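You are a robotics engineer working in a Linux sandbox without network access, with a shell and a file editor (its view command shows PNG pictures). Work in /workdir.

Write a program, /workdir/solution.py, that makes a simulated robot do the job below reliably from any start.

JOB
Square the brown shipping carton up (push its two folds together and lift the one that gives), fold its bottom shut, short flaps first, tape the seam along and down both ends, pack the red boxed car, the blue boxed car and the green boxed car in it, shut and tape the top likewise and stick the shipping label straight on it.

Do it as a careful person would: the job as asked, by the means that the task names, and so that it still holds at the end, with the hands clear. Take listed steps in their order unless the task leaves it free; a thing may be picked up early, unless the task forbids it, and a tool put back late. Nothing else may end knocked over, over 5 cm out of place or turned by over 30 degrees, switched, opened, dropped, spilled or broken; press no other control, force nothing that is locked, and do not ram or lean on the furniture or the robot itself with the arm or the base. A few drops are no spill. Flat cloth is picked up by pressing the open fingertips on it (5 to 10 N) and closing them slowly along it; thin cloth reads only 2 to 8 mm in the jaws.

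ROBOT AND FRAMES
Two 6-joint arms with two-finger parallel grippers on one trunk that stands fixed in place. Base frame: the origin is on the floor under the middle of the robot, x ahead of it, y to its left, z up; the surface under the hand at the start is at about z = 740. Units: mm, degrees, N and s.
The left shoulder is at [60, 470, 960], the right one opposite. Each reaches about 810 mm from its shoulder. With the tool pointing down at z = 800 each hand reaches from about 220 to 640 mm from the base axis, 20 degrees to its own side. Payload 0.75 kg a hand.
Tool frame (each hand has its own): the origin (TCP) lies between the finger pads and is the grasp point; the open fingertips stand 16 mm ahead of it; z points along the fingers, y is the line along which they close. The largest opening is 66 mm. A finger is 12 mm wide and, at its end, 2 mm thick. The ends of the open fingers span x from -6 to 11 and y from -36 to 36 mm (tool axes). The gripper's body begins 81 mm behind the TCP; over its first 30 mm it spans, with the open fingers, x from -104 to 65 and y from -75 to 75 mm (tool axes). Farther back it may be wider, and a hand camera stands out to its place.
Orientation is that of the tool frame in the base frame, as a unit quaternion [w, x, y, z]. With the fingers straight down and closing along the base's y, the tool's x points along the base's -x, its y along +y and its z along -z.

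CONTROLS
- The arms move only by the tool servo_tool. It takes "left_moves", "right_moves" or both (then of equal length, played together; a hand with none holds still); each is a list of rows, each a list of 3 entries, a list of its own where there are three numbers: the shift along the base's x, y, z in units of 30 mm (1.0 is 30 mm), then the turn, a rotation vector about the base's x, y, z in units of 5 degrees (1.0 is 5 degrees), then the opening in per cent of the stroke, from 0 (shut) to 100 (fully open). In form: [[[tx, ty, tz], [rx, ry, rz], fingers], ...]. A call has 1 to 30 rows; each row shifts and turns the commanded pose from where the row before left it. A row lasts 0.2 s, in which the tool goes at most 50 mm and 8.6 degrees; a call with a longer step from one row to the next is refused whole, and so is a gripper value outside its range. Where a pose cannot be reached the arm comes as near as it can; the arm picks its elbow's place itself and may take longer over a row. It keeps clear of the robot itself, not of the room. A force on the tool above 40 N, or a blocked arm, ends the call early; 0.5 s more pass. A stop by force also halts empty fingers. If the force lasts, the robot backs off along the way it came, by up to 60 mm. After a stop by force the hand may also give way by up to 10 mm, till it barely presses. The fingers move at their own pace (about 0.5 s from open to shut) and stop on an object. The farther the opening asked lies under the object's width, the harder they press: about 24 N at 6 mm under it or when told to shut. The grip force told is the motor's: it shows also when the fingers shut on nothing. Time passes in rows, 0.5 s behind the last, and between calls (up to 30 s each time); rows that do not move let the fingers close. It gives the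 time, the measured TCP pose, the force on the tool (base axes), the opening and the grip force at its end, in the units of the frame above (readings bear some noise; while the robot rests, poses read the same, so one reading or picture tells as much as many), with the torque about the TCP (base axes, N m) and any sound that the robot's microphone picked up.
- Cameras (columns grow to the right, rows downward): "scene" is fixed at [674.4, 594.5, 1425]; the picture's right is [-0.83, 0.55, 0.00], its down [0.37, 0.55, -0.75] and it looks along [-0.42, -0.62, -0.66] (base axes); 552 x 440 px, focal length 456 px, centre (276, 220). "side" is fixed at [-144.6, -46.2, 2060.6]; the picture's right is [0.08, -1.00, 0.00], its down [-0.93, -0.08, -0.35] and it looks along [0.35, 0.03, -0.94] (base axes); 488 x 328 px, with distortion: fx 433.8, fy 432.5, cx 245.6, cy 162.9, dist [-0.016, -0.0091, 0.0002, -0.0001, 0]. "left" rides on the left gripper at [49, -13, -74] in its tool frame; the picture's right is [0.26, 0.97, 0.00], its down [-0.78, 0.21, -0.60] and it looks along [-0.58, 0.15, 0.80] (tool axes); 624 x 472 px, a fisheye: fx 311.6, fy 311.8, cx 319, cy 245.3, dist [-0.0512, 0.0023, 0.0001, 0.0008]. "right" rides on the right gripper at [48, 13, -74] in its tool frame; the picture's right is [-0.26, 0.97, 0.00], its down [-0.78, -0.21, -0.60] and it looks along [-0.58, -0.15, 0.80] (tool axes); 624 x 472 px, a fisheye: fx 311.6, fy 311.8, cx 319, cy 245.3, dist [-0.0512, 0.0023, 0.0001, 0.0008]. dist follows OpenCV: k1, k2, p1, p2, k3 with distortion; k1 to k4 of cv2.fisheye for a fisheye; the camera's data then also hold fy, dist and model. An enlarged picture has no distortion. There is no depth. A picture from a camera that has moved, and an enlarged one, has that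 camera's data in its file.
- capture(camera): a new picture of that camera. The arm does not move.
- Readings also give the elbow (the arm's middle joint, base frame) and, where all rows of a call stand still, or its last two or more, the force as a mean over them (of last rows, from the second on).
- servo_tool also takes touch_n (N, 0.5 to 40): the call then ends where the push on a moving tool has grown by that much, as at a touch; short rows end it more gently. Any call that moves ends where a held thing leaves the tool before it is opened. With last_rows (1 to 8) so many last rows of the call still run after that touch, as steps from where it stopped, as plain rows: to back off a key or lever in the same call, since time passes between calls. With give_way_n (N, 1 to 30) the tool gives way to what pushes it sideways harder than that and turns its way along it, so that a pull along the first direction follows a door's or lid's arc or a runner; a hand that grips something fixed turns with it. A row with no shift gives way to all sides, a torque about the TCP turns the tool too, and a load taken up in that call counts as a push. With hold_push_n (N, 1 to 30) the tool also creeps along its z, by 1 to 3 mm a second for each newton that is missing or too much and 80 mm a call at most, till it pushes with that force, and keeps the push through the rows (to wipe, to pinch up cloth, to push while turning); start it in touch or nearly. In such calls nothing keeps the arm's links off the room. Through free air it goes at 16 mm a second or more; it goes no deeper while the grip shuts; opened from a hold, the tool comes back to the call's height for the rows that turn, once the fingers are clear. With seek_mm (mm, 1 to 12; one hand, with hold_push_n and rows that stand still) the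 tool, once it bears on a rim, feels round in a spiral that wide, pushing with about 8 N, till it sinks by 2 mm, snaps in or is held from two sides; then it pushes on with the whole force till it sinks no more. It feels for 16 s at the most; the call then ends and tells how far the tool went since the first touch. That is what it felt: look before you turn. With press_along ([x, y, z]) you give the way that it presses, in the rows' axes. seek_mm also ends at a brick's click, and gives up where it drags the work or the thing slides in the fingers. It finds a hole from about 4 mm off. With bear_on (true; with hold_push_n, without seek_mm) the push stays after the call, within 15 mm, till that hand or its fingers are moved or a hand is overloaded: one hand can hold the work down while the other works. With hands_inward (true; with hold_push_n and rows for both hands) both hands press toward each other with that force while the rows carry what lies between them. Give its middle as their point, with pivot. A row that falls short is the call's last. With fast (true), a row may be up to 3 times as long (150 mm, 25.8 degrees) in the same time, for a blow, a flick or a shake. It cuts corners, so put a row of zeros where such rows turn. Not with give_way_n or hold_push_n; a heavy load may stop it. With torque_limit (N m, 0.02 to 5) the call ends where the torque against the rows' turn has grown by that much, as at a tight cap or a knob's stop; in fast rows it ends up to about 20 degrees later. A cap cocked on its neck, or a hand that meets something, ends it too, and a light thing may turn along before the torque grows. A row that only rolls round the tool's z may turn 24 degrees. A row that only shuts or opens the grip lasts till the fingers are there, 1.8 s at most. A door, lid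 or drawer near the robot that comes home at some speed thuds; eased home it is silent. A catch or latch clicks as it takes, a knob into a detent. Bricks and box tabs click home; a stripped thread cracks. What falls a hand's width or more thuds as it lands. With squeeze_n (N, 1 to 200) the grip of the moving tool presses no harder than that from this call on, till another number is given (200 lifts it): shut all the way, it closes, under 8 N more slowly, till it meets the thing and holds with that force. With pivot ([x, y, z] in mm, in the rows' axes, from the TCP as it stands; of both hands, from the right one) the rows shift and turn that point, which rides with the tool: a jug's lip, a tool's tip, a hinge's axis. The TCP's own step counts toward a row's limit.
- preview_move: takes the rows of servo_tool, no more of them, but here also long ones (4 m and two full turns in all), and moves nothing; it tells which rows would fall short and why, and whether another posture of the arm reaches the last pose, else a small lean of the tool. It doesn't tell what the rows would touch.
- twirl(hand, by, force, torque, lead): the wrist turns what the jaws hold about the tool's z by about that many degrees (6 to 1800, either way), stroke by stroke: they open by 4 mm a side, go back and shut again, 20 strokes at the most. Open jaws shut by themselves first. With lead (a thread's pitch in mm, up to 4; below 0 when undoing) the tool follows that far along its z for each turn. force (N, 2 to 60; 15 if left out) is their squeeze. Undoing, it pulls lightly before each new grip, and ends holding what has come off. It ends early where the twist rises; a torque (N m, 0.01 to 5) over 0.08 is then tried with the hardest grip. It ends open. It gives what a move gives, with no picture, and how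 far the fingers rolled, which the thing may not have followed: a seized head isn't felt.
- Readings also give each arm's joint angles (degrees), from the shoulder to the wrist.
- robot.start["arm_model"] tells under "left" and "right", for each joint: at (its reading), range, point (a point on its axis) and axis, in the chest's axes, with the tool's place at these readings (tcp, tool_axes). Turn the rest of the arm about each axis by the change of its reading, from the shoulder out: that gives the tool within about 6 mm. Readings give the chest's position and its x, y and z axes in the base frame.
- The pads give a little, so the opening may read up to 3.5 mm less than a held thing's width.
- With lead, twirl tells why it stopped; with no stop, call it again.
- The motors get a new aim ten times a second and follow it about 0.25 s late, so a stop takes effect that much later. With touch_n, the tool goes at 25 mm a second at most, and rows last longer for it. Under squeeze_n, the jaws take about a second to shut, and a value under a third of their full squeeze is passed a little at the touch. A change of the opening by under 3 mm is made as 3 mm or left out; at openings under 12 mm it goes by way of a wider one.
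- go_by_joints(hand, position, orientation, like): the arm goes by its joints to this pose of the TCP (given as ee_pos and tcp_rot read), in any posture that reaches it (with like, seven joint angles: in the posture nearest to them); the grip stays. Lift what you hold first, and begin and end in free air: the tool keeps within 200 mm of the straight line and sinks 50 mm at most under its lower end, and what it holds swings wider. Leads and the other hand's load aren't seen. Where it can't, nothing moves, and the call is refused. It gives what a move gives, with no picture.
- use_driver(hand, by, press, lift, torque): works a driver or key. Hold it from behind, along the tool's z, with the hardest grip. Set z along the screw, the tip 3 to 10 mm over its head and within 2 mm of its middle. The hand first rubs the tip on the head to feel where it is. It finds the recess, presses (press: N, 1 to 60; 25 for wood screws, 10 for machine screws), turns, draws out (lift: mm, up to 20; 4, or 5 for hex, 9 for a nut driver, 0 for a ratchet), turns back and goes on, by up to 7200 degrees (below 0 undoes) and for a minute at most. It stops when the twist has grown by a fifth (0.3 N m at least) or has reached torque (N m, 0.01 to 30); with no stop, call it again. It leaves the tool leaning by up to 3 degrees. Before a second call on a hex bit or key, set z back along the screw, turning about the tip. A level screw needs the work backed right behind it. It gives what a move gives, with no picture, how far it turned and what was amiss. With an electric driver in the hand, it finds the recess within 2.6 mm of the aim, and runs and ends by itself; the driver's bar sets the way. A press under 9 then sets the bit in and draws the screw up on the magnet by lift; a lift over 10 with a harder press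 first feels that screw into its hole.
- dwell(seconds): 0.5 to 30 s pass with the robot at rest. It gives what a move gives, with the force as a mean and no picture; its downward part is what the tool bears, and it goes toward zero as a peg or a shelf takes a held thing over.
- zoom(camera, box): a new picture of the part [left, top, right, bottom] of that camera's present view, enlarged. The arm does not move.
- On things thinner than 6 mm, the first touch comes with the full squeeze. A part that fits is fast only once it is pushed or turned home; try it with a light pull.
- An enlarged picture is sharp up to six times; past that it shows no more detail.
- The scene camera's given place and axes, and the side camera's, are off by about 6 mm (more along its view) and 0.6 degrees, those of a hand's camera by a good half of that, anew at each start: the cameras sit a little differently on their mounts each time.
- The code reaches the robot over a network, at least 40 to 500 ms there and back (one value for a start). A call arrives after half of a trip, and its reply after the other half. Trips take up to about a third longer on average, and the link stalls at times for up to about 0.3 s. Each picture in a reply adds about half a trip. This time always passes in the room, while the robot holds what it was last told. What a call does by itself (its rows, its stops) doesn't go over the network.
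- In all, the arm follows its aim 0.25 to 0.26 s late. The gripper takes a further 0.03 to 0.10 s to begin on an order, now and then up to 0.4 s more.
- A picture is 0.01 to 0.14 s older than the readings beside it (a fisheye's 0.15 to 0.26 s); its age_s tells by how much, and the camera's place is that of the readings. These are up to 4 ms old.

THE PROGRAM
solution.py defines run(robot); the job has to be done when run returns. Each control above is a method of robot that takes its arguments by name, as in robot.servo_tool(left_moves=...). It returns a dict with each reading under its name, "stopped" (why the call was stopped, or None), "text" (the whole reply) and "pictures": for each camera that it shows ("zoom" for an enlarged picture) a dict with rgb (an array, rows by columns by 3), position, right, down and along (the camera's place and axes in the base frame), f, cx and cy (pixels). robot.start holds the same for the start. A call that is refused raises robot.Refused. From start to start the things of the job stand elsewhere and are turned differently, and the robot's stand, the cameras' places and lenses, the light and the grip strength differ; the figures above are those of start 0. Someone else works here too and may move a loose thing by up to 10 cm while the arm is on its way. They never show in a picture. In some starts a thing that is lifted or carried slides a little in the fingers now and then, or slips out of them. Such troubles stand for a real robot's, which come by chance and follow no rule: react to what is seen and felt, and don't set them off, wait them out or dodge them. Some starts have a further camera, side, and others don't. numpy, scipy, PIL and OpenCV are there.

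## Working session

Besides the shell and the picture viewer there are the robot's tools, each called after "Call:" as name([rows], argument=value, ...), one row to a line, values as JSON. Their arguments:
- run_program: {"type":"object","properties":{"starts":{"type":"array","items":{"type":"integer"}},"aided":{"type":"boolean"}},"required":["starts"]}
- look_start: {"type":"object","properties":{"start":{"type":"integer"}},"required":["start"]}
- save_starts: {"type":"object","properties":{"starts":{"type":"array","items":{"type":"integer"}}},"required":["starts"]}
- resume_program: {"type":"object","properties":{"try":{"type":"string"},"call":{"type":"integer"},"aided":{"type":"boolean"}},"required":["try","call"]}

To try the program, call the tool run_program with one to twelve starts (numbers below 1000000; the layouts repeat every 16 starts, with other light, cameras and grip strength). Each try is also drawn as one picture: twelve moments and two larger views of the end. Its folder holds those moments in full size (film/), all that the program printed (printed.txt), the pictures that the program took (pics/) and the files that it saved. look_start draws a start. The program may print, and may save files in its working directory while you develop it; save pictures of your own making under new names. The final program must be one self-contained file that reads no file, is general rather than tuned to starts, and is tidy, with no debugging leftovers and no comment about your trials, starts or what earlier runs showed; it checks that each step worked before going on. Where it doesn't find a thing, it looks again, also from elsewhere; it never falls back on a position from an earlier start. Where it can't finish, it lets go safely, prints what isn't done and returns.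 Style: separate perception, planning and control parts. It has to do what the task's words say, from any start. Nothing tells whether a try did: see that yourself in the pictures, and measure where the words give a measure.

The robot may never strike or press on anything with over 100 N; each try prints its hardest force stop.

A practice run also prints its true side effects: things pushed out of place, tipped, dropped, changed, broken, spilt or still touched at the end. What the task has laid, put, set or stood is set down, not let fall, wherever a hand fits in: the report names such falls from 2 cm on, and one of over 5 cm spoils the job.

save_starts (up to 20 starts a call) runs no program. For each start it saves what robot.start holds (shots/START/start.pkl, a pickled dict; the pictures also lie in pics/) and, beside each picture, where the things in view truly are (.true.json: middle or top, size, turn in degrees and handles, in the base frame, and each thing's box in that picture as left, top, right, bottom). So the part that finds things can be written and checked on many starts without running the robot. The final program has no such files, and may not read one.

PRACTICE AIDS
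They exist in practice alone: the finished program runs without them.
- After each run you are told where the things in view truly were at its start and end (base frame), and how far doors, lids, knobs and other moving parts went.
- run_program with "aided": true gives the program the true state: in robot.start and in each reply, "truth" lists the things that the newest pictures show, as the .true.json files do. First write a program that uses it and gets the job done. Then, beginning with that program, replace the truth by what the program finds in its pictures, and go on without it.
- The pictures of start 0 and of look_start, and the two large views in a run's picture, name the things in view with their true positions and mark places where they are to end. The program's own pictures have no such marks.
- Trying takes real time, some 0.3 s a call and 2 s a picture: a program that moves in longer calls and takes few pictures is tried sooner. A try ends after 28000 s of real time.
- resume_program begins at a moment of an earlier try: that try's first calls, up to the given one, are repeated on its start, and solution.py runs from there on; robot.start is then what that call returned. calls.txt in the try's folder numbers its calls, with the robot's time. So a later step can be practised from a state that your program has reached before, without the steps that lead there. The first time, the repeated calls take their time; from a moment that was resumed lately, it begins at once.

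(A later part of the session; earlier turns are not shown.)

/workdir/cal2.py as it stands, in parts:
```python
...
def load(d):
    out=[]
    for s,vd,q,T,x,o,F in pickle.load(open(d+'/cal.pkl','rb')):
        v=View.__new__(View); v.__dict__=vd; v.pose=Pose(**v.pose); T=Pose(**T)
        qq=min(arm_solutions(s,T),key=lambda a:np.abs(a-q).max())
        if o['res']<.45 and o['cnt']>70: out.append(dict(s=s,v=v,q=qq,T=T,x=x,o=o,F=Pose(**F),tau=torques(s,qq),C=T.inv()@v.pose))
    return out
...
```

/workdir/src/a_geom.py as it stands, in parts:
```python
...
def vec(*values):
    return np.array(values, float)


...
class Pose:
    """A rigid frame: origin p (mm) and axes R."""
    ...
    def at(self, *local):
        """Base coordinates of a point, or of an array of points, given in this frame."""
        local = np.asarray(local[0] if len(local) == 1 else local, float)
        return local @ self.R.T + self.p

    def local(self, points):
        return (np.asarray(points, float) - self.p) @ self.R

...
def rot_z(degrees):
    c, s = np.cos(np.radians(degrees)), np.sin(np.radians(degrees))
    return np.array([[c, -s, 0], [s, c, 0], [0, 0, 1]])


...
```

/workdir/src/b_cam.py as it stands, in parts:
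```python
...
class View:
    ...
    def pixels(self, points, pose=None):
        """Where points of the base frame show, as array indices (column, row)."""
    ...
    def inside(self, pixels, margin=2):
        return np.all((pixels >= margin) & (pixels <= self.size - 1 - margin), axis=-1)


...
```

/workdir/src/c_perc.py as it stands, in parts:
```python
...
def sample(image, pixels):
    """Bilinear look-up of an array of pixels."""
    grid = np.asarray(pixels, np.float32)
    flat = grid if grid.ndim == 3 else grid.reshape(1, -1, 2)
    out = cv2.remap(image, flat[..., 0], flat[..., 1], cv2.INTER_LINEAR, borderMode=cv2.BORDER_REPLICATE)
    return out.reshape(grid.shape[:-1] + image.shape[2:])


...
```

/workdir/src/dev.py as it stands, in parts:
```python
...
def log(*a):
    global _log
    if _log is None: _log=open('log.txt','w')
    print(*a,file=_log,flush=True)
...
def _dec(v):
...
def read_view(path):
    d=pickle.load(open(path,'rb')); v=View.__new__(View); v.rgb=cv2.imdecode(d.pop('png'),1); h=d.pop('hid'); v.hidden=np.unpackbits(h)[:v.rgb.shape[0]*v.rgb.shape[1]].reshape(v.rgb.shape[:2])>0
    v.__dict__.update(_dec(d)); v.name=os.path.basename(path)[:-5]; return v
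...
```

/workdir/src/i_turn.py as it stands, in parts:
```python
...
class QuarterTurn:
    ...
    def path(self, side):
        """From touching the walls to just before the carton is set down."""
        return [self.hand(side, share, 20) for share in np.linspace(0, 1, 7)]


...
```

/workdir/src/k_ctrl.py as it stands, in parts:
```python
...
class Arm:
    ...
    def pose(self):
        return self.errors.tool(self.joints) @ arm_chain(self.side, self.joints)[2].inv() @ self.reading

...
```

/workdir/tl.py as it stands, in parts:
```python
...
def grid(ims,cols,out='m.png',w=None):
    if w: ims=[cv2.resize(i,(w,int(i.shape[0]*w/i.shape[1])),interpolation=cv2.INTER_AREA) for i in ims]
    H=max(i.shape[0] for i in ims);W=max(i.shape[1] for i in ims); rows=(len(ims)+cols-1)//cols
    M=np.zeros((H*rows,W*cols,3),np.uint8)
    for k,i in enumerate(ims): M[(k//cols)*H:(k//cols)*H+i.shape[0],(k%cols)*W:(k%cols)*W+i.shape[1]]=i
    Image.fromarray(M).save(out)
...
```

View /workdir/m.png

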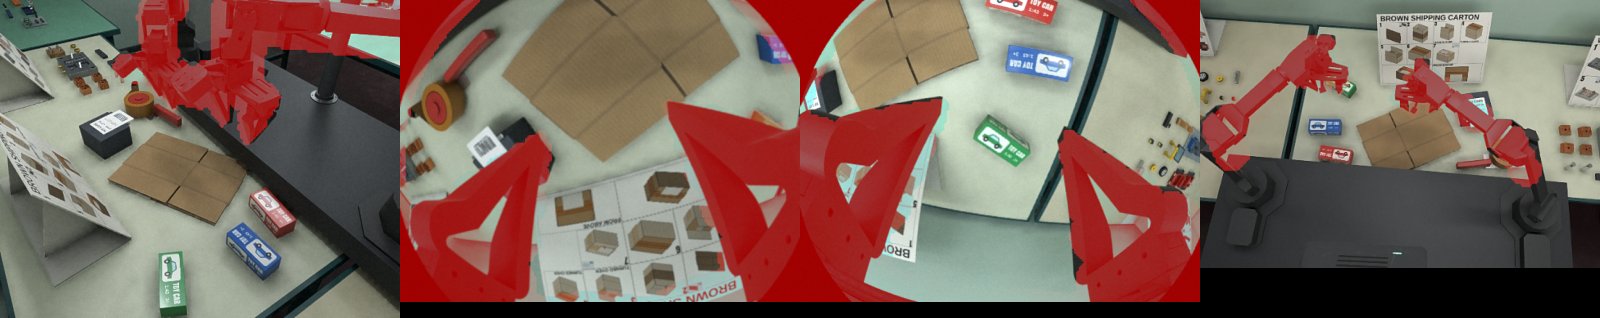

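Call:
run_program(starts=[16,17,18,19,20,21,22,23], aided=true)

```text
start 16: the program ran to its end; ended at 138 s after 64 calls; force stops 0; side effects: none; picture: runs/080_start16/film.png
truly, at the start (base frame, mm): brown shipping carton middle [297.0, 29.0, 742.0], turned -61.0 degrees; red boxed car middle [226.0, 232.0, 761.0], turned 85.0 degrees; brown shipping carton inside top [256.0, 6.0, 816.0], turned -61.0 degrees; blue boxed car middle [338.0, 291.0, 761.0], turned -85.0 degrees; green boxed car middle [529.0, 259.0, 761.0], turned 63.0 degrees; shipping label middle [430.0, -291.0, 815.0], turned -77.0 degrees; brown shipping carton back wall middle [367.0, -98.0, 751.0], turned to 178.0 degrees (shut 90.0, open 0.0); brown shipping carton back bottom flap middle [288.0, -141.0, 751.0], turned to 0.0 degrees (shut 90.0, open 0.0); brown shipping carton back top flap middle [446.0, -54.0, 751.0], turned to 0.0 degrees (shut 90.0, open 0.0); brown shipping carton front bottom flap middle [218.0, -14.0, 742.0], turned to 0.0 degrees (shut 90.0, open 0.0); brown shipping carton left wall middle [283.0, 53.0, 748.0], turned to 2.0 degrees (shut 90.0, open 0.0); brown shipping carton left bottom flap middle [208.0, 12.0, 748.0], turned to 0.0 degrees (shut 90.0, open 0.0); label feeder middle [456.0, -285.0, 777.0], turned -77.0 degrees; brown shipping carton front top flap middle [376.0, 73.0, 742.0], turned to 0.0 degrees (shut 90.0, open 0.0); brown shipping carton left top flap middle [359.0, 95.0, 748.0], turned to 0.0 degrees (shut 90.0, open 0.0); carton leaflet middle [668.0, -101.0, 873.0], turned -84.0 degrees
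truly, at the end (base frame, mm): brown shipping carton middle [297.0, 29.0, 742.0], turned -61.0 degrees; red boxed car middle [226.0, 232.0, 761.0], turned 85.0 degrees; brown shipping carton inside top [256.0, 6.0, 816.0], turned -61.0 degrees; blue boxed car middle [338.0, 291.0, 761.0], turned -85.0 degrees; green boxed car middle [529.0, 259.0, 761.0], turned 63.0 degrees; shipping label middle [430.0, -291.0, 815.0], turned -77.0 degrees; red tape gun middle [270.0, -370.0, 769.0], turned -78.0 degrees; label feeder middle [456.0, -285.0, 777.0], turned -77.0 degrees; guide pillar middle [255.0, -645.0, 775.0], turned -90.0 degrees; cavity insert middle [335.0, -650.0, 753.0], turned 86.0 degrees; cavity insert middle [410.0, -650.0, 753.0], turned -87.0 degrees; guide pillar middle [255.0, -705.0, 775.0], turned -90.0 degrees; brown shipping carton right bottom flap middle [305.0, -163.0, 744.0], turned to -0.0 degrees (shut 90.0, open 0.0); brown shipping carton back bottom flap middle [288.0, -141.0, 751.0], turned to 0.0 degrees (shut 90.0, open 0.0); cavity insert middle [335.0, -725.0, 753.0], turned -90.0 degrees; cavity insert middle [410.0, -725.0, 753.0], turned 94.0 degrees
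truly, parts that move: brown shipping carton back wall turns from 90 (shut) to 0 (open) degrees: 178 at the start, 178 to 178 on the way, 178 at the end; brown shipping carton back bottom flap turns from 90 (shut) to 0 (open) degrees: 0 at the start, 0 to 0 on the way, 0 at the end; brown shipping carton back top flap turns from 90 (shut) to 0 (open) degrees: 0 at the start, 0 to 0 on the way, 0 at the end; brown shipping carton front bottom flap turns from 90 (shut) to 0 (open) degrees: 0 at the start, 0 to 0 on the way, 0 at the end; brown shipping carton left wall turns from 90 (shut) to 0 (open) degrees: 2 at the start, 2 to 2 on the way, 2 at the end; brown shipping carton left bottom flap turns from 90 (shut) to 0 (open) degrees: 0 at the start, 0 to 0 on the way, 0 at the end; brown shipping carton front top flap turns from 90 (shut) to 0 (open) degrees: 0 at the start, 0 to 0 on the way, 0 at the end; brown shipping carton left top flap turns from 90 (shut) to 0 (open) degrees: 0 at the start, 0 to 0 on the way, 0 at the end

start 17: the program ran to its end; ended at 132 s after 65 calls; force stops 0; side effects: none; picture: runs/080_start17/film.png
truly, at the start (base frame, mm): brown shipping carton middle [495.0, 66.0, 742.0], turned -103.0 degrees; red boxed car middle [405.0, 366.0, 761.0], turned -53.0 degrees; brown shipping carton inside top [449.0, 76.0, 816.0], turned -103.0 degrees; blue boxed car middle [659.0, 246.0, 761.0], turned -18.0 degrees; green boxed car middle [543.0, 375.0, 761.0], turned -80.0 degrees; shipping label middle [643.0, -376.0, 815.0], turned -59.0 degrees; brown shipping carton back bottom flap middle [375.0, -56.0, 751.0], turned to 0.0 degrees (shut 90.0, open 0.0); brown shipping carton right bottom flap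 middle [373.0, -83.0, 744.0], turned to -0.0 degrees (shut 90.0, open 0.0); brown shipping carton back wall middle [463.0, -75.0, 751.0], turned to 178.0 degrees (shut 90.0, open 0.0); brown shipping carton left bottom flap middle [417.0, 112.0, 748.0], turned to 0.0 degrees (shut 90.0, open 0.0); brown shipping carton right wall middle [457.0, -103.0, 744.0], turned to 2.0 degrees (shut 90.0, open 0.0); brown shipping carton front bottom flap middle [407.0, 86.0, 742.0], turned to 0.0 degrees (shut 90.0, open 0.0); brown shipping carton left wall middle [501.0, 93.0, 748.0], turned to 2.0 degrees (shut 90.0, open 0.0); brown shipping carton back top flap middle [551.0, -95.0, 751.0], turned to 0.0 degrees (shut 90.0, open 0.0); brown shipping carton right top flap middle [541.0, -121.0, 744.0], turned to -0.0 degrees (shut 90.0, open 0.0); brown shipping carton left top flap middle [585.0, 74.0, 748.0], turned to 0.0 degrees (shut 90.0, open 0.0)
truly, at the end (base frame, mm): red boxed car middle [405.0, 366.0, 761.0], turned -53.0 degrees; brown shipping carton inside top [449.0, 76.0, 816.0], turned -103.0 degrees; blue boxed car middle [687.0, 292.0, 761.0], turned -20.0 degrees; green boxed car middle [543.0, 375.0, 761.0], turned -80.0 degrees; shipping label middle [643.0, -376.0, 815.0], turned -59.0 degrees; red tape gun middle [402.0, -348.0, 769.0], turned -70.0 degrees; guide pillar middle [405.0, -595.0, 775.0], turned -90.0 degrees; guide pillar middle [405.0, -655.0, 775.0], turned -90.0 degrees; cavity insert middle [485.0, -600.0, 753.0], turned 86.0 degrees; cavity insert middle [485.0, -675.0, 753.0], turned -90.0 degrees; cavity insert middle [560.0, -600.0, 753.0], turned -87.0 degrees; brown shipping carton left bottom flap middle [417.0, 112.0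, 748.0], turned to 0.0 degrees (shut 90.0, open 0.0); clamp bar middle [380.0, -755.0, 746.0], turned -3.0 degrees
truly, parts that move: brown shipping carton back bottom flap turns from 90 (shut) to 0 (open) degrees: 0 at the start, 0 to 0 on the way, 0 at the end; brown shipping carton right bottom flap turns from 90 (shut) to 0 (open) degrees: -0 at the start, -0 to -0 on the way, -0 at the end; brown shipping carton back wall turns from 90 (shut) to 0 (open) degrees: 178 at the start, 178 to 178 on the way, 178 at the end; brown shipping carton left bottom flap turns from 90 (shut) to 0 (open) degrees: 0 at the start, 0 to 0 on the way, 0 at the end; brown shipping carton right wall turns from 90 (shut) to 0 (open) degrees: 2 at the start, 2 to 2 on the way, 2 at the end; brown shipping carton front bottom flap turns from 90 (shut) to 0 (open) degrees: 0 at the start, 0 to 0 on the way, 0 at the end; brown shipping carton left wall turns from 90 (shut) to 0 (open) degrees: 2 at the start, 2 to 2 on the way, 2 at the end; brown shipping carton back top flap turns from 90 (shut) to 0 (open) degrees: 0 at the start, 0 to 0 on the way, 0 at the end

start 18: the program ran to its end; ended at 128 s after 63 calls; force stops 0; side effects: none; picture: runs/080_start18/film.png
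truly, at the start (base frame, mm): brown shipping carton middle [384.0, 182.0, 742.0], turned -58.0 degrees; red boxed car middle [266.0, 432.0, 761.0], turned 66.0 degrees; brown shipping carton inside top [344.0, 157.0, 816.0], turned -58.0 degrees; blue boxed car middle [566.0, 397.0, 761.0], turned 73.0 degrees; green boxed car middle [435.0, 401.0, 761.0], turned 145.0 degrees; shipping label middle [587.0, -175.0, 815.0], turned -87.0 degrees; brown shipping carton back bottom flap middle [383.0, 11.0, 751.0], turned to 0.0 degrees (shut 90.0, open 0.0); brown shipping carton front bottom flap middle [308.0, 134.0, 742.0], turned to 0.0 degrees (shut 90.0, open 0.0); brown shipping carton left bottom flap middle [296.0, 160.0, 748.0], turned to 0.0 degrees (shut 90.0, open 0.0); brown shipping carton back wall middle [460.0, 58.0, 751.0], turned to 178.0 degrees (shut 90.0, open 0.0); brown shipping carton left wall middle [370.0, 205.0, 748.0], turned to 2.0 degrees (shut 90.0, open 0.0); brown shipping carton back top flap middle [537.0, 105.0, 751.0], turned to 0.0 degrees (shut 90.0, open 0.0); brown shipping carton left top flap middle [443.0, 250.0, 748.0], turned to 0.0 degrees (shut 90.0, open 0.0); brown shipping carton front top flap middle [461.0, 229.0, 742.0], turned to 0.0 degrees (shut 90.0, open 0.0); red tape gun middle [339.0, -209.0, 769.0], turned -68.0 degrees; label feeder middle [612.0, -174.0, 777.0], turned -87.0 degrees
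truly, at the end (base frame, mm): brown shipping carton middle [384.0, 182.0, 742.0], turned -58.0 degrees; red boxed car middle [266.0, 432.0, 761.0], turned 66.0 degrees; brown shipping carton inside top [344.0, 157.0, 816.0], turned -58.0 degrees; blue boxed car middle [566.0, 397.0, 761.0], turned 73.0 degrees; green boxed car middle [435.0, 401.0, 761.0], turned 145.0 degrees; shipping label middle [587.0, -175.0, 815.0], turned -87.0 degrees; guide pillar middle [305.0, -495.0, 775.0], turned -90.0 degrees; guide pillar middle [305.0, -555.0, 775.0], turned -90.0 degrees; cavity insert middle [385.0, -500.0, 753.0], turned 86.0 degrees; cavity insert middle [385.0, -575.0, 753.0], turned -90.0 degrees; cavity insert middle [460.0, -500.0, 753.0], turned -87.0 degrees; red tape gun middle [339.0, -209.0, 769.0], turned -68.0 degrees; cavity insert middle [460.0, -575.0, 753.0], turned 94.0 degrees; clamp bar middle [280.0, -655.0, 746.0], turned -3.0 degrees; brown shipping carton left top flap middle [443.0, 250.0, 748.0], turned to 0.0 degrees (shut 90.0, open 0.0); brown shipping carton left wall middle [370.0, 205.0, 748.0], turned to 2.0 degrees (shut 90.0, open 0.0)
truly, parts that move: brown shipping carton back bottom flap turns from 90 (shut) to 0 (open) degrees: 0 at the start, 0 to 0 on the way, 0 at the end; brown shipping carton front bottom flap turns from 90 (shut) to 0 (open) degrees: 0 at the start, 0 to 0 on the way, 0 at the end; brown shipping carton left bottom flap turns from 90 (shut) to 0 (open) degrees: 0 at the start, 0 to 0 on the way, 0 at the end; brown shipping carton back wall turns from 90 (shut) to 0 (open) degrees: 178 at the start, 178 to 178 on the way, 178 at the end; brown shipping carton left wall turns from 90 (shut) to 0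 (open) degrees: 2 at the start, 2 to 2 on the way, 2 at the end; brown shipping carton back top flap turns from 90 (shut) to 0 (open) degrees: 0 at the start, 0 to 0 on the way, 0 at the end; brown shipping carton left top flap turns from 90 (shut) to 0 (open) degrees: 0 at the start, 0 to 0 on the way, 0 at the end; brown shipping carton front top flap turns from 90 (shut) to 0 (open) degrees: 0 at the start, 0 to 0 on the way, 0 at the end

start 19: the program ran to its end; ended at 154 s after 65 calls; force stops 0; side effects: none; picture: runs/080_start19/film.png
truly, at the start (base frame, mm): brown shipping carton middle [438.0, 21.0, 742.0], turned -105.0 degrees; red boxed car middle [436.0, 219.0, 761.0], turned -98.0 degrees; brown shipping carton inside top [392.0, 33.0, 816.0], turned -105.0 degrees; blue boxed car middle [334.0, 365.0, 761.0], turned 173.0 degrees; green boxed car middle [546.0, 235.0, 761.0], turned -79.0 degrees; shipping label middle [597.0, -407.0, 815.0], turned -60.0 degrees; brown shipping carton back bottom flap middle [312.0, -95.0, 751.0], turned to 0.0 degrees (shut 90.0, open 0.0); brown shipping carton right bottom flap middle [309.0, -122.0, 744.0], turned to -0.0 degrees (shut 90.0, open 0.0); brown shipping carton back wall middle [399.0, -119.0, 751.0], turned to 178.0 degrees (shut 90.0, open 0.0); brown shipping carton front bottom flap middle [351.0, 45.0, 742.0], turned to 0.0 degrees (shut 90.0, open 0.0); brown shipping carton right wall middle [392.0, -146.0, 744.0], turned to 2.0 degrees (shut 90.0, open 0.0); brown shipping carton left bottom flap middle [362.0, 70.0, 748.0], turned to 0.0 degrees (shut 90.0, open 0.0); brown shipping carton left wall middle [445.0, 48.0, 748.0], turned to 2.0 degrees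 (shut 90.0, open 0.0); brown shipping carton back top flap middle [486.0, -143.0, 751.0], turned to 0.0 degrees (shut 90.0, open 0.0); brown shipping carton front top flap middle [525.0, -3.0, 742.0], turned to 0.0 degrees (shut 90.0, open 0.0); brown shipping carton left top flap middle [528.0, 25.0, 748.0], turned to 0.0 degrees (shut 90.0, open 0.0)
truly, at the end (base frame, mm): brown shipping carton middle [438.0, 21.0, 742.0], turned -105.0 degrees; red boxed car middle [436.0, 219.0, 761.0], turned -98.0 degrees; brown shipping carton inside top [392.0, 33.0, 816.0], turned -105.0 degrees; blue boxed car middle [334.0, 365.0, 761.0], turned 173.0 degrees; green boxed car middle [546.0, 235.0, 761.0], turned -79.0 degrees; shipping label middle [597.0, -407.0, 815.0], turned -60.0 degrees; red tape gun middle [397.0, -394.0, 769.0], turned -74.0 degrees; guide pillar middle [355.0, -645.0, 775.0], turned -90.0 degrees; guide pillar middle [355.0, -705.0, 775.0], turned -90.0 degrees; cavity insert middle [435.0, -650.0, 753.0], turned 86.0 degrees; label feeder middle [620.0, -394.0, 777.0], turned -60.0 degrees; cavity insert middle [510.0, -650.0, 753.0], turned -87.0 degrees; brown shipping carton right wall middle [392.0, -146.0, 744.0], turned to 2.0 degrees (shut 90.0, open 0.0); brown shipping carton right bottom flap middle [309.0, -122.0, 744.0], turned to -0.0 degrees (shut 90.0, open 0.0); cavity insert middle [435.0, -725.0, 753.0], turned -90.0 degrees; brown shipping carton back wall middle [399.0, -119.0, 751.0], turned to 178.0 degrees (shut 90.0, open 0.0)
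truly, parts that move: brown shipping carton back bottom flap turns from 90 (shut) to 0 (open) degrees: 0 at the start, 0 to 0 on the way, 0 at the end; brown shipping carton right bottom flap turns from 90 (shut) to 0 (open) degrees: -0 at the start, -0 to -0 on the way, -0 at the end; brown shipping carton back wall turns from 90 (shut) to 0 (open) degrees: 178 at the start, 178 to 178 on the way, 178 at the end; brown shipping carton front bottom flap turns from 90 (shut) to 0 (open) degrees: 0 at the start, 0 to 0 on the way, 0 at the end; brown shipping carton right wall turns from 90 (shut) to 0 (open) degrees: 2 at the start, 2 to 2 on the way, 2 at the end; brown shipping carton left bottom flap turns from 90 (shut) to 0 (open) degrees: 0 at the start, 0 to 0 on the way, 0 at the end; brown shipping carton left wall turns from 90 (shut) to 0 (open) degrees: 2 at the start, 2 to 2 on the way, 2 at the end; brown shipping carton back top flap turns from 90 (shut) to 0 (open) degrees: 0 at the start, 0 to 0 on the way, 0 at the end

start 20: the program ran to its end; ended at 133 s after 64 calls; force stops 0; side effects: none; picture: runs/080_start20/film.png
truly, at the start (base frame, mm): brown shipping carton middle [396.0, 104.0, 742.0], turned -105.0 degrees; red boxed car middle [308.0, 383.0, 761.0], turned -74.0 degrees; brown shipping carton inside top [351.0, 116.0, 816.0], turned -105.0 degrees; blue boxed car middle [395.0, 399.0, 761.0], turned -92.0 degrees; green boxed car middle [531.0, 328.0, 761.0], turned -60.0 degrees; shipping label middle [584.0, -281.0, 815.0], turned -66.0 degrees; brown shipping carton back wall middle [358.0, -36.0, 751.0], turned to 178.0 degrees (shut 90.0, open 0.0); brown shipping carton back bottom flap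 middle [271.0, -12.0, 751.0], turned to 0.0 degrees (shut 90.0, open 0.0); brown shipping carton back top flap middle [445.0, -60.0, 751.0], turned to 0.0 degrees (shut 90.0, open 0.0); brown shipping carton left wall middle [404.0, 130.0, 748.0], turned to 2.0 degrees (shut 90.0, open 0.0); brown shipping carton front bottom flap middle [309.0, 127.0, 742.0], turned to 0.0 degrees (shut 90.0, open 0.0); brown shipping carton left bottom flap middle [321.0, 153.0, 748.0], turned to 0.0 degrees (shut 90.0, open 0.0); brown shipping carton front top flap middle [483.0, 80.0, 742.0], turned to 0.0 degrees (shut 90.0, open 0.0); brown shipping carton left top flap middle [487.0, 107.0, 748.0], turned to 0.0 degrees (shut 90.0, open 0.0); red tape gun middle [405.0, -314.0, 769.0], turned -72.0 degrees; label feeder middle [608.0, -270.0, 777.0], turned -66.0 degrees
truly, at the end (base frame, mm): brown shipping carton middle [396.0, 104.0, 742.0], turned -105.0 degrees; red boxed car middle [308.0, 383.0, 761.0], turned -74.0 degrees; brown shipping carton inside top [351.0, 116.0, 816.0], turned -105.0 degrees; blue boxed car middle [395.0, 399.0, 761.0], turned -92.0 degrees; green boxed car middle [531.0, 328.0, 761.0], turned -60.0 degrees; shipping label middle [584.0, -281.0, 815.0], turned -66.0 degrees; guide pillar middle [355.0, -545.0, 775.0], turned -90.0 degrees; red tape gun middle [405.0, -314.0, 769.0], turned -72.0 degrees; guide pillar middle [355.0, -605.0, 775.0], turned -90.0 degrees; cavity insert middle [435.0, -550.0, 753.0], turned 86.0 degrees; cavity insert middle [435.0, -625.0, 753.0], turned -90.0 degrees; cavity insert middle [510.0, -550.0, 753.0], turned -87.0 degrees; clamp bar middle [330.0, -705.0, 746.0], turned -3.0 degrees; brown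 shipping carton left bottom flap middle [321.0, 153.0, 748.0], turned to 0.0 degrees (shut 90.0, open 0.0); brown shipping carton front bottom flap middle [309.0, 127.0, 742.0], turned to 0.0 degrees (shut 90.0, open 0.0); brown shipping carton left wall middle [404.0, 130.0, 748.0], turned to 2.0 degrees (shut 90.0, open 0.0)
truly, parts that move: brown shipping carton back wall turns from 90 (shut) to 0 (open) degrees: 178 at the start, 178 to 178 on the way, 178 at the end; brown shipping carton back bottom flap turns from 90 (shut) to 0 (open) degrees: 0 at the start, 0 to 0 on the way, 0 at the end; brown shipping carton back top flap turns from 90 (shut) to 0 (open) degrees: 0 at the start, 0 to 0 on the way, 0 at the end; brown shipping carton left wall turns from 90 (shut) to 0 (open) degrees: 2 at the start, 2 to 2 on the way, 2 at the end; brown shipping carton front bottom flap turns from 90 (shut) to 0 (open) degrees: 0 at the start, 0 to 0 on the way, 0 at the end; brown shipping carton left bottom flap turns from 90 (shut) to 0 (open) degrees: 0 at the start, 0 to 0 on the way, 0 at the end; brown shipping carton front top flap turns from 90 (shut) to 0 (open) degrees: 0 at the start, 0 to 0 on the way, 0 at the end; brown shipping carton left top flap turns from 90 (shut) to 0 (open) degrees: 0 at the start, 0 to 0 on the way, 0 at the end

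start 21: the program ran to its end; ended at 151 s after 64 calls; force stops 0; side effects: none; picture: runs/080_start21/film.png
truly, at the start (base frame, mm): brown shipping carton middle [408.0, -8.0, 742.0], turned -106.0 degrees; red boxed car middle [303.0, 210.0, 761.0], turned 111.0 degrees; brown shipping carton inside top [363.0, 5.0, 816.0], turned -106.0 degrees; blue boxed car middle [410.0, 213.0, 761.0], turned -78.0 degrees; green boxed car middle [550.0, 185.0, 761.0], turned -19.0 degrees; shipping label middle [558.0, -328.0, 815.0], turned -95.0 degrees; brown shipping carton back bottom flap middle [281.0, -122.0, 751.0], turned to 0.0 degrees (shut 90.0, open 0.0); brown shipping carton back wall middle [368.0, -147.0, 751.0], turned to 178.0 degrees (shut 90.0, open 0.0); brown shipping carton right bottom flap middle [277.0, -150.0, 744.0], turned to -0.0 degrees (shut 90.0, open 0.0); brown shipping carton right wall middle [360.0, -174.0, 744.0], turned to 2.0 degrees (shut 90.0, open 0.0); brown shipping carton back top flap middle [454.0, -172.0, 751.0], turned to 0.0 degrees (shut 90.0, open 0.0); brown shipping carton front bottom flap middle [322.0, 17.0, 742.0], turned to 0.0 degrees (shut 90.0, open 0.0); brown shipping carton right top flap middle [443.0, -198.0, 744.0], turned to -0.0 degrees (shut 90.0, open 0.0); brown shipping carton left bottom flap middle [333.0, 42.0, 748.0], turned to 0.0 degrees (shut 90.0, open 0.0); brown shipping carton left wall middle [416.0, 18.0, 748.0], turned to 2.0 degrees (shut 90.0, open 0.0); brown shipping carton front top flap middle [495.0, -33.0, 742.0], turned to 0.0 degrees (shut 90.0, open 0.0)
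truly, at the end (base frame, mm): brown shipping carton middle [408.0, -8.0, 742.0], turned -106.0 degrees; red boxed car middle [303.0, 210.0, 761.0], turned 111.0 degrees; brown shipping carton inside top [363.0, 5.0, 816.0], turned -106.0 degrees; blue boxed car middle [410.0, 213.0, 761.0], turned -78.0 degrees; green boxed car middle [550.0, 185.0, 761.0], turned -19.0 degrees; shipping label middle [558.0, -328.0, 815.0], turned -95.0 degrees; red tape gun middle [393.0, -442.0, 769.0], turned -80.0 degrees; guide pillar middle [355.0, -695.0, 775.0], turned -90.0 degrees; brown shipping carton right wall middle [360.0, -174.0, 744.0], turned to 2.0 degrees (shut 90.0, open 0.0); label feeder middle [584.0, -330.0, 777.0], turned -95.0 degrees; brown shipping carton right top flap middle [443.0, -198.0, 744.0], turned to -0.0 degrees (shut 90.0, open 0.0); brown shipping carton right bottom flap middle [277.0, -150.0, 744.0], turned to -0.0 degrees (shut 90.0, open 0.0); brown shipping carton back wall middle [368.0, -147.0, 751.0], turned to 178.0 degrees (shut 90.0, open 0.0); brown shipping carton back top flap middle [454.0, -172.0, 751.0], turned to 0.0 degrees (shut 90.0, open 0.0); cavity insert middle [435.0, -700.0, 753.0], turned 86.0 degrees; brown shipping carton back bottom flap middle [281.0, -122.0, 751.0], turned to 0.0 degrees (shut 90.0, open 0.0)
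truly, parts that move: brown shipping carton back bottom flap turns from 90 (shut) to 0 (open) degrees: 0 at the start, 0 to 0 on the way, 0 at the end; brown shipping carton back wall turns from 90 (shut) to 0 (open) degrees: 178 at the start, 178 to 178 on the way, 178 at the end; brown shipping carton right bottom flap turns from 90 (shut) to 0 (open) degrees: -0 at the start, -0 to -0 on the way, -0 at the end; brown shipping carton right wall turns from 90 (shut) to 0 (open) degrees: 2 at the start, 2 to 2 on the way, 2 at the end; brown shipping carton back top flap turns from 90 (shut) to 0 (open) degrees: 0 at the start, 0 to 0 on the way, 0 at the end; brown shipping carton front bottom flap turns from 90 (shut) to 0 (open) degrees: 0 at the start, 0 to 0 on the way, 0 at the end; brown shipping carton right top flap turns from 90 (shut) to 0 (open) degrees: -0 at the start, -0 to -0 on the way, -0 at the end; brown shipping carton left bottom flap turns from 90 (shut) to 0 (open) degrees: 0 at the start, 0 to 0 on the way, 0 at the end

start 22: the program ran to its end; ended at 147 s after 65 calls; force stops 0; side effects: none; picture: runs/080_start22/film.png
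truly, at the start (base frame, mm): brown shipping carton middle [340.0, 126.0, 742.0], turned -71.0 degrees; red boxed car middle [327.0, 379.0, 761.0], turned 77.0 degrees; brown shipping carton inside top [296.0, 111.0, 816.0], turned -71.0 degrees; blue boxed car middle [433.0, 349.0, 761.0], turned -83.0 degrees; green boxed car middle [528.0, 276.0, 761.0], turned 80.0 degrees; shipping label middle [568.0, -198.0, 815.0], turned -95.0 degrees; brown shipping carton back bottom flap middle [302.0, -40.0, 751.0], turned to 0.0 degrees (shut 90.0, open 0.0); brown shipping carton back wall middle [387.0, -11.0, 751.0], turned to 178.0 degrees (shut 90.0, open 0.0); brown shipping carton front bottom flap middle [255.0, 97.0, 742.0], turned to 0.0 degrees (shut 90.0, open 0.0); brown shipping carton left bottom flap middle [250.0, 124.0, 749.0], turned to 0.0 degrees (shut 90.0, open 0.0); brown shipping carton right wall middle [396.0, -37.0, 744.0], turned to 2.0 degrees (shut 90.0, open 0.0); brown shipping carton left wall middle [331.0, 152.0, 749.0], turned to 2.0 degrees (shut 90.0, open 0.0); brown shipping carton left top flap middle [413.0, 180.0, 749.0], turned to 0.0 degrees (shut 90.0, open 0.0); brown shipping carton back top flap middle [472.0, 18.0, 751.0], turned to 0.0 degrees (shut 90.0, open 0.0); brown shipping carton front top flap middle [425.0, 155.0, 742.0], turned to 0.0 degrees (shut 90.0, open 0.0); brown shipping carton right top flap middle [478.0, -9.0, 744.0], turned to -0.0 degrees (shut 90.0, open 0.0)
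truly, at the end (base frame, mm): brown shipping carton middle [340.0, 126.0, 742.0], turned -71.0 degrees; red boxed car middle [327.0, 379.0, 761.0], turned 77.0 degrees; brown shipping carton inside top [296.0, 111.0, 816.0], turned -71.0 degrees; blue boxed car middle [433.0, 349.0, 761.0], turned -83.0 degrees; green boxed car middle [528.0, 276.0, 761.0], turned 80.0 degrees; shipping label middle [568.0, -198.0, 815.0], turned -95.0 degrees; guide pillar middle [355.0, -545.0, 775.0], turned -90.0 degrees; red tape gun middle [385.0, -263.0, 769.0], turned -76.0 degrees; guide pillar middle [355.0, -605.0, 775.0], turned -90.0 degrees; cavity insert middle [435.0, -550.0, 753.0], turned 86.0 degrees; cavity insert middle [435.0, -625.0, 753.0], turned -90.0 degrees; cavity insert middle [510.0, -550.0, 753.0], turned -87.0 degrees; brown shipping carton left top flap middle [413.0, 180.0, 749.0], turned to 0.0 degrees (shut 90.0, open 0.0); brown shipping carton left wall middle [331.0, 152.0, 749.0], turned to 2.0 degrees (shut 90.0, open 0.0); clamp bar middle [330.0, -705.0, 746.0], turned -3.0 degrees; cavity insert middle [510.0, -625.0, 753.0], turned 94.0 degrees
truly, parts that move: brown shipping carton back bottom flap turns from 90 (shut) to 0 (open) degrees: 0 at the start, 0 to 0 on the way, 0 at the end; brown shipping carton back wall turns from 90 (shut) to 0 (open) degrees: 178 at the start, 178 to 178 on the way, 178 at the end; brown shipping carton front bottom flap turns from 90 (shut) to 0 (open) degrees: 0 at the start, 0 to 0 on the way, 0 at the end; brown shipping carton left bottom flap turns from 90 (shut) to 0 (open) degrees: 0 at the start, 0 to 0 on the way, 0 at the end; brown shipping carton right wall turns from 90 (shut) to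 0 (open) degrees: 2 at the start, 2 to 2 on the way, 2 at the end; brown shipping carton left wall turns from 90 (shut) to 0 (open) degrees: 2 at the start, 2 to 2 on the way, 2 at the end; brown shipping carton left top flap turns from 90 (shut) to 0 (open) degrees: 0 at the start, 0 to 0 on the way, 0 at the end; brown shipping carton back top flap turns from 90 (shut) to 0 (open) degrees: 0 at the start, 0 to 0 on the way, 0 at the end

start 23: the program ran to its end; ended at 135 s after 64 calls; force stops 0; side effects: none; picture: runs/080_start23/film.png
truly, at the start (base frame, mm): brown shipping carton middle [497.0, 52.0, 742.0], turned -98.0 degrees; red boxed car middle [245.0, 134.0, 761.0], turned -101.0 degrees; brown shipping carton inside top [451.0, 59.0, 816.0], turned -98.0 degrees; blue boxed car middle [378.0, 246.0, 761.0], turned -83.0 degrees; green boxed car middle [567.0, 296.0, 761.0], turned 70.0 degrees; shipping label middle [592.0, -358.0, 815.0], turned -96.0 degrees; brown shipping carton back bottom flap middle [387.0, -78.0, 751.0], turned to 0.0 degrees (shut 90.0, open 0.0); brown shipping carton right bottom flap middle [387.0, -106.0, 744.0], turned to -0.0 degrees (shut 90.0, open 0.0); brown shipping carton back wall middle [476.0, -91.0, 751.0], turned to 178.0 degrees (shut 90.0, open 0.0); brown shipping carton right wall middle [472.0, -119.0, 744.0], turned to 2.0 degrees (shut 90.0, open 0.0); brown shipping carton front bottom flap middle [408.0, 65.0, 742.0], turned to 0.0 degrees (shut 90.0, open 0.0); brown shipping carton left bottom flap middle [416.0, 92.0, 748.0], turned to 0.0 degrees (shut 90.0, open 0.0); brown shipping carton left wall middle [501.0, 79.0, 748.0], turned to 2.0 degrees (shut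 90.0, open 0.0); brown shipping carton back top flap middle [566.0, -104.0, 751.0], turned to 0.0 degrees (shut 90.0, open 0.0); brown shipping carton right top flap middle [558.0, -131.0, 744.0], turned to -0.0 degrees (shut 90.0, open 0.0); brown shipping carton left top flap middle [587.0, 67.0, 748.0], turned to 0.0 degrees (shut 90.0, open 0.0)
truly, at the end (base frame, mm): brown shipping carton middle [497.0, 52.0, 742.0], turned -98.0 degrees; red boxed car middle [245.0, 134.0, 761.0], turned -101.0 degrees; brown shipping carton inside top [451.0, 59.0, 816.0], turned -98.0 degrees; blue boxed car middle [378.0, 246.0, 761.0], turned -83.0 degrees; green boxed car middle [567.0, 296.0, 761.0], turned 70.0 degrees; shipping label middle [592.0, -358.0, 815.0], turned -96.0 degrees; red tape gun middle [315.0, -392.0, 769.0], turned -68.0 degrees; guide pillar middle [305.0, -645.0, 775.0], turned -90.0 degrees; cavity insert middle [385.0, -650.0, 753.0], turned 86.0 degrees; guide pillar middle [305.0, -705.0, 775.0], turned -90.0 degrees; cavity insert middle [460.0, -650.0, 753.0], turned -87.0 degrees; label feeder middle [618.0, -361.0, 777.0], turned -96.0 degrees; cavity insert middle [385.0, -725.0, 753.0], turned -90.0 degrees; cavity insert middle [460.0, -725.0, 753.0], turned 94.0 degrees; brown shipping carton right bottom flap middle [387.0, -106.0, 744.0], turned to -0.0 degrees (shut 90.0, open 0.0)
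truly, parts that move: brown shipping carton back bottom flap turns from 90 (shut) to 0 (open) degrees: 0 at the start, 0 to 0 on the way, 0 at the end; brown shipping carton right bottom flap turns from 90 (shut) to 0 (open) degrees: -0 at the start, -0 to -0 on the way, -0 at the end; brown shipping carton back wall turns from 90 (shut) to 0 (open) degrees: 178 at the start, 178 to 178 on the way, 178 at the end; brown shipping carton right wall turns from 90 (shut) to 0 (open) degrees: 2 at the start, 2 to 2 on the way, 2 at the end; brown shipping carton front bottom flap turns from 90 (shut) to 0 (open) degrees: 0 at the start, 0 to 0 on the way, 0 at the end; brown shipping carton left bottom flap turns from 90 (shut) to 0 (open) degrees: 0 at the start, 0 to 0 on the way, 0 at the end; brown shipping carton left wall turns from 90 (shut) to 0 (open) degrees: 2 at the start, 2 to 2 on the way, 2 at the end; brown shipping carton back top flap turns from 90 (shut) to 0 (open) degrees: 0 at the start, 0 to 0 on the way, 0 at the end
```

```bash
cd /workdir; for d in runs/080_*; do echo $d $(grep -v -e MARK -e "^\['" $d/log.txt | tr '\n' ' ' | cut -c1-330); done
```

```text
runs/080_start16 spot [288.8 32.8 740. ] -59.99999999999999 0.8878854513168335 left 9 right 9 [0.8 1.1 0.9 0.4 0.9 1.1 0.4 0.9 0.9 0.7 1.1 0.7 0.6 0.8 1.8 0.4 1.3 0.8] [292.8 28.1 740. ] -61.4676417842993 true [297.0, 29.0, 742.0] -61.0 [1.2 4.1 2. ]
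runs/080_start17 spot [490.1 65.9 740. ] -102.0 0.9535536170005798 left 9 right 9 [0.6 1. 0.7 0.5 2. 1.6 0.8 0.6 1.1 0.7 1.1 0.8 1.4 1.6 3.3 1.1 1.3 3.3] [492.1 63.7 740. ] -103.53350465480591 true [495.0, 66.0, 742.0] -103.0 [-2.9 2.3 2. ]
runs/080_start18 spot [378.8 177.8 740. ] -59.99999999999999 0.8992789387702942 left 9 right 9 [1.4 1.6 0.7 1.5 1.3 0.9 0.7 1.6 1.3 1.4 1.2 1.2 1.2 1.6 1.3 0.8 1.3 1.5] [389.5 181.8 740. ] -58.987153489078075 true [384.0, 182.0, 742.0] -58.0 [-3. -4.6 2. ]
runs/080_start19 spot [430. 19.7 740. ] -106.0 0.9412431716918945 left 9 right 9 [0.9 1.2 0.5 1.2 1.3 0.7 0.7 2.2 1.3 0.9 1.6 0.8 2.1 1. 0.9 1.2 0.9 1. ] [446.3 17.7 740. ] -105.96544700727644 true [438.0, 21.0, 742.0] -105.0 [-0.9 -8.9 2. ]
runs/080_start20 spot [402.5 110.3 740. ] -104.0 0.8679050207138062 left 9 right 9 [0.7 0.9 0.8 1.1 1.2 0.6 1.4 0.9 0.7 1.7 0.9 1.2 1.4 1. 0.8 1.5 0.8 1.3] [393.9 105.2 740. ] -105.5805531226229 true [396.0, 104.0, 742.0] -105.0 [0.6 2.4 2. ]
runs/080_start21 spot [400. -15.3 740. ] -106.0 0.8715614080429077 left 9 right 9 [1.1 0.6 0.9 0.7 0.9 1. 1. 0.8 0.8 0.6 1.2 1.2 1. 1.1 1.3 1. 1.2 0.5] [414.3 -6.1 740. ] -106.20583474976203 true [408.0, -8.0, 742.0] -106.0 [ 3.6 -5.5 2. ]
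runs/080_start22 spot [330.2 123.1 740. ] -70.0 0.849629819393158 left 0 right 9 [0.9 1.5 0.5 0.6 0.6 0.9 1.3 0.8 0.8] [348.2 129.4 740. ] -71.01481809328 true [340.0, 126.0, 742.0] -71.0 [ 0.5 -8.9 2. ]
runs/080_start23 spot [492.6 42.1 740. ] -96.00000000000001 0.9201939105987549 left 9 right 9 [1. 0.9 1. 1. 0.6 0.9 0.5 1.7 1.6 0.9 0.8 0.7 0.6 0.9 0.8 1.1 0.8 0.8] [501.1 58.8 740. ] -98.03108333154584 true [497.0, 52.0, 742.0] -98.0 [ 7.3 -3.1 2. ]
```

```bash
cd /workdir; cat >> tl.py <<'EOF'
def layout(d):
    L=pickle.load(open(d+'/layout.pkl','rb')); L['C']=_dec(L['C']); L['V']={os.path.basename(f)[:-5]:read_view(f) for f in sorted(glob.glob(d+'/*.view'))}; return L
def tpose(t): return Pose(t['centre'],rot_z(t['yaw']))
def tgun(t):
    c,h=vec(*t['centre']),vec(*t['handles'][0]); R=rot_z(t['yaw']); return Pose((c+h)/2-R@vec(-47,8.5,29),R)
EOF
cat > col.py <<'EOF'
from tl import *
np.set_printoptions(precision=2)
rng=np.random.default_rng(0)
def rect(P,x,y,z): return P.at(np.column_stack([rng.uniform(*x,200),rng.uniform(*y,200),np.full(200,z)]))
for d in sorted(glob.glob('runs/080_*')):
    L=layout(d); T=L['T']; C=L['C']; G=tgun(T['red tape gun'])
    for cam,names in (('left',('a0','bleft','cred','cblue','cgreen')),('right',('a1','bright','cgun','clabel'))):
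        reg={'table':np.concatenate([rect(C,(-60,200),(135,150),0),rect(C,(-125,-112),(-100,100),0),rect(C,(255,270),(-100,100),0)]),'card':rect(C,(-80,220),(-110,110),10)}
        if cam=='left': reg.update({n:rect(tpose(T[n+' boxed car']),(-50,50),(-18,18),21.5) for n in('red','blue','green')})
        else: reg.update(roll=G.at(np.array([(34+46*np.cos(a),25+46*np.sin(a),54) for a in np.linspace(0,6.3,100)])),hub=rect(G,(20,48),(11,39),55),label=rect(tpose(T['shipping label']),(-30,30),(-25,45),0),feeder=rect(tpose(T['shipping label']),(46,52),(-15,70),0))
        reg['leaf']=None; out=''; w=None
        for k,P in reg.items():
            if P is None: continue
            X=[]
            for n,v in L['V'].items():
                if v.camera==cam and (n[0]=='c' or k in('table','card')):
                    px=v.pixels(P); ok=v.inside(px)&(v.pose.local(P)[:,2]>0); ok&=sample(v.hidden.astype(np.float32),px)<.1; X.append(sample(v.rgb.astype(np.float32),px)[ok])
            X=np.concatenate(X)+8; u=np.log(X[:,0]/X[:,1]); b=np.log(X[:,2]/X[:,1]); l=X.max(1)-8
            if k in('red','blue','green'): m=np.hypot(u-w[0],b-w[1]); m=m>np.percentile(m,50); u,b,l=u[m],b[m],l[m]
            if w is None: w=(np.median(u),np.median(b)); out+=f'table({w[0]:.2f},{w[1]:.2f},{np.median(l):.0f})'
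            else: out+=f' {k}({np.median(u)-w[0]:.2f},{np.median(b)-w[1]:.2f},{np.median(l):.0f})'
        print(d[-2:],cam[0],out.replace('0.','.'))
L=layout('runs/080_start22'); grid([L['V'][k].rgb for k in list(L['V'])[4:6]+['cgun','clabel']]+[layout('runs/080_start23')['V'][k].rgb for k in('cred','cgreen','cgun','clabel')],4,w=440)
EOF
python3 col.py
```

```text
16 l table(-.02,-.15,197) card(.19,-.20,169) red(.90,.02,204) blue(-.41,.58,211) green(-.67,-.33,157)
16 r table(.01,-.16,192) card(.18,-.20,171) roll(.34,-.45,176) hub(.84,.04,181) label(.00,.13,243) feeder(-.06,.16,81)
17 l table(.01,-.14,203) card(.18,-.19,164) red(.99,.01,191) blue(-.00,.03,180) green(-.56,-.27,147)
17 r table(.03,-.14,210) card(.19,-.20,170) roll(.36,-.52,206) hub(.85,.04,213) label(-.02,.12,255) feeder(-.05,.17,86)
18 l table(-.07,-.10,204) card(.18,-.19,157) red(1.10,-.03,183) blue(-.46,.61,179) green(-.63,-.31,147)
18 r table(-.04,-.11,200) card(.18,-.19,161) roll(.35,-.45,181) hub(.78,.06,189) label(.02,.10,243) feeder(-.07,.18,73)
19 l table(.02,-.15,175) card(.19,-.20,148) red(.94,.01,173) blue(-.40,.61,161) green(-.74,-.39,124)
19 r table(.04,-.17,173) card(.19,-.20,145) roll(.37,-.49,161) hub(.89,.03,166) label(-.01,.10,213) feeder(-.02,.12,106)
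20 l table(-.05,-.06,200) card(.18,-.19,156) red(.73,.06,196) blue(-.50,.62,200) green(-.63,-.29,157)
20 r table(-.02,-.07,217) card(.18,-.19,174) roll(.34,-.46,193) hub(.82,.05,195) label(.01,.07,253) feeder(-.07,.17,97)
21 l table(-.02,-.14,173) card(.20,-.19,148) red(.87,.03,177) blue(-.49,.64,172) green(-.69,-.36,143)
21 r table(.04,-.15,178) card(.20,-.20,148) roll(.37,-.48,147) hub(.89,.03,149) label(.01,.10,224) feeder(-.06,.17,62)
22 l table(-.12,-.01,171) card(.19,-.18,128) red(.91,.04,167) blue(-.39,.53,192) green(-.62,-.30,140)
22 r table(-.02,-.06,193) card(.18,-.19,157) roll(.35,-.30,168) hub(.83,.06,176) label(.01,.08,222) feeder(-.07,.19,82)
23 l table(.02,-.14,245) card(.18,-.19,212) red(.69,.08,247) blue(-.44,.59,238) green(-.70,-.36,192)
23 r table(.00,-.11,210) card(.18,-.19,175) roll(.35,-.44,179) hub(.87,.03,202) label(-.00,.11,255) feeder(-.06,.17,93)
```

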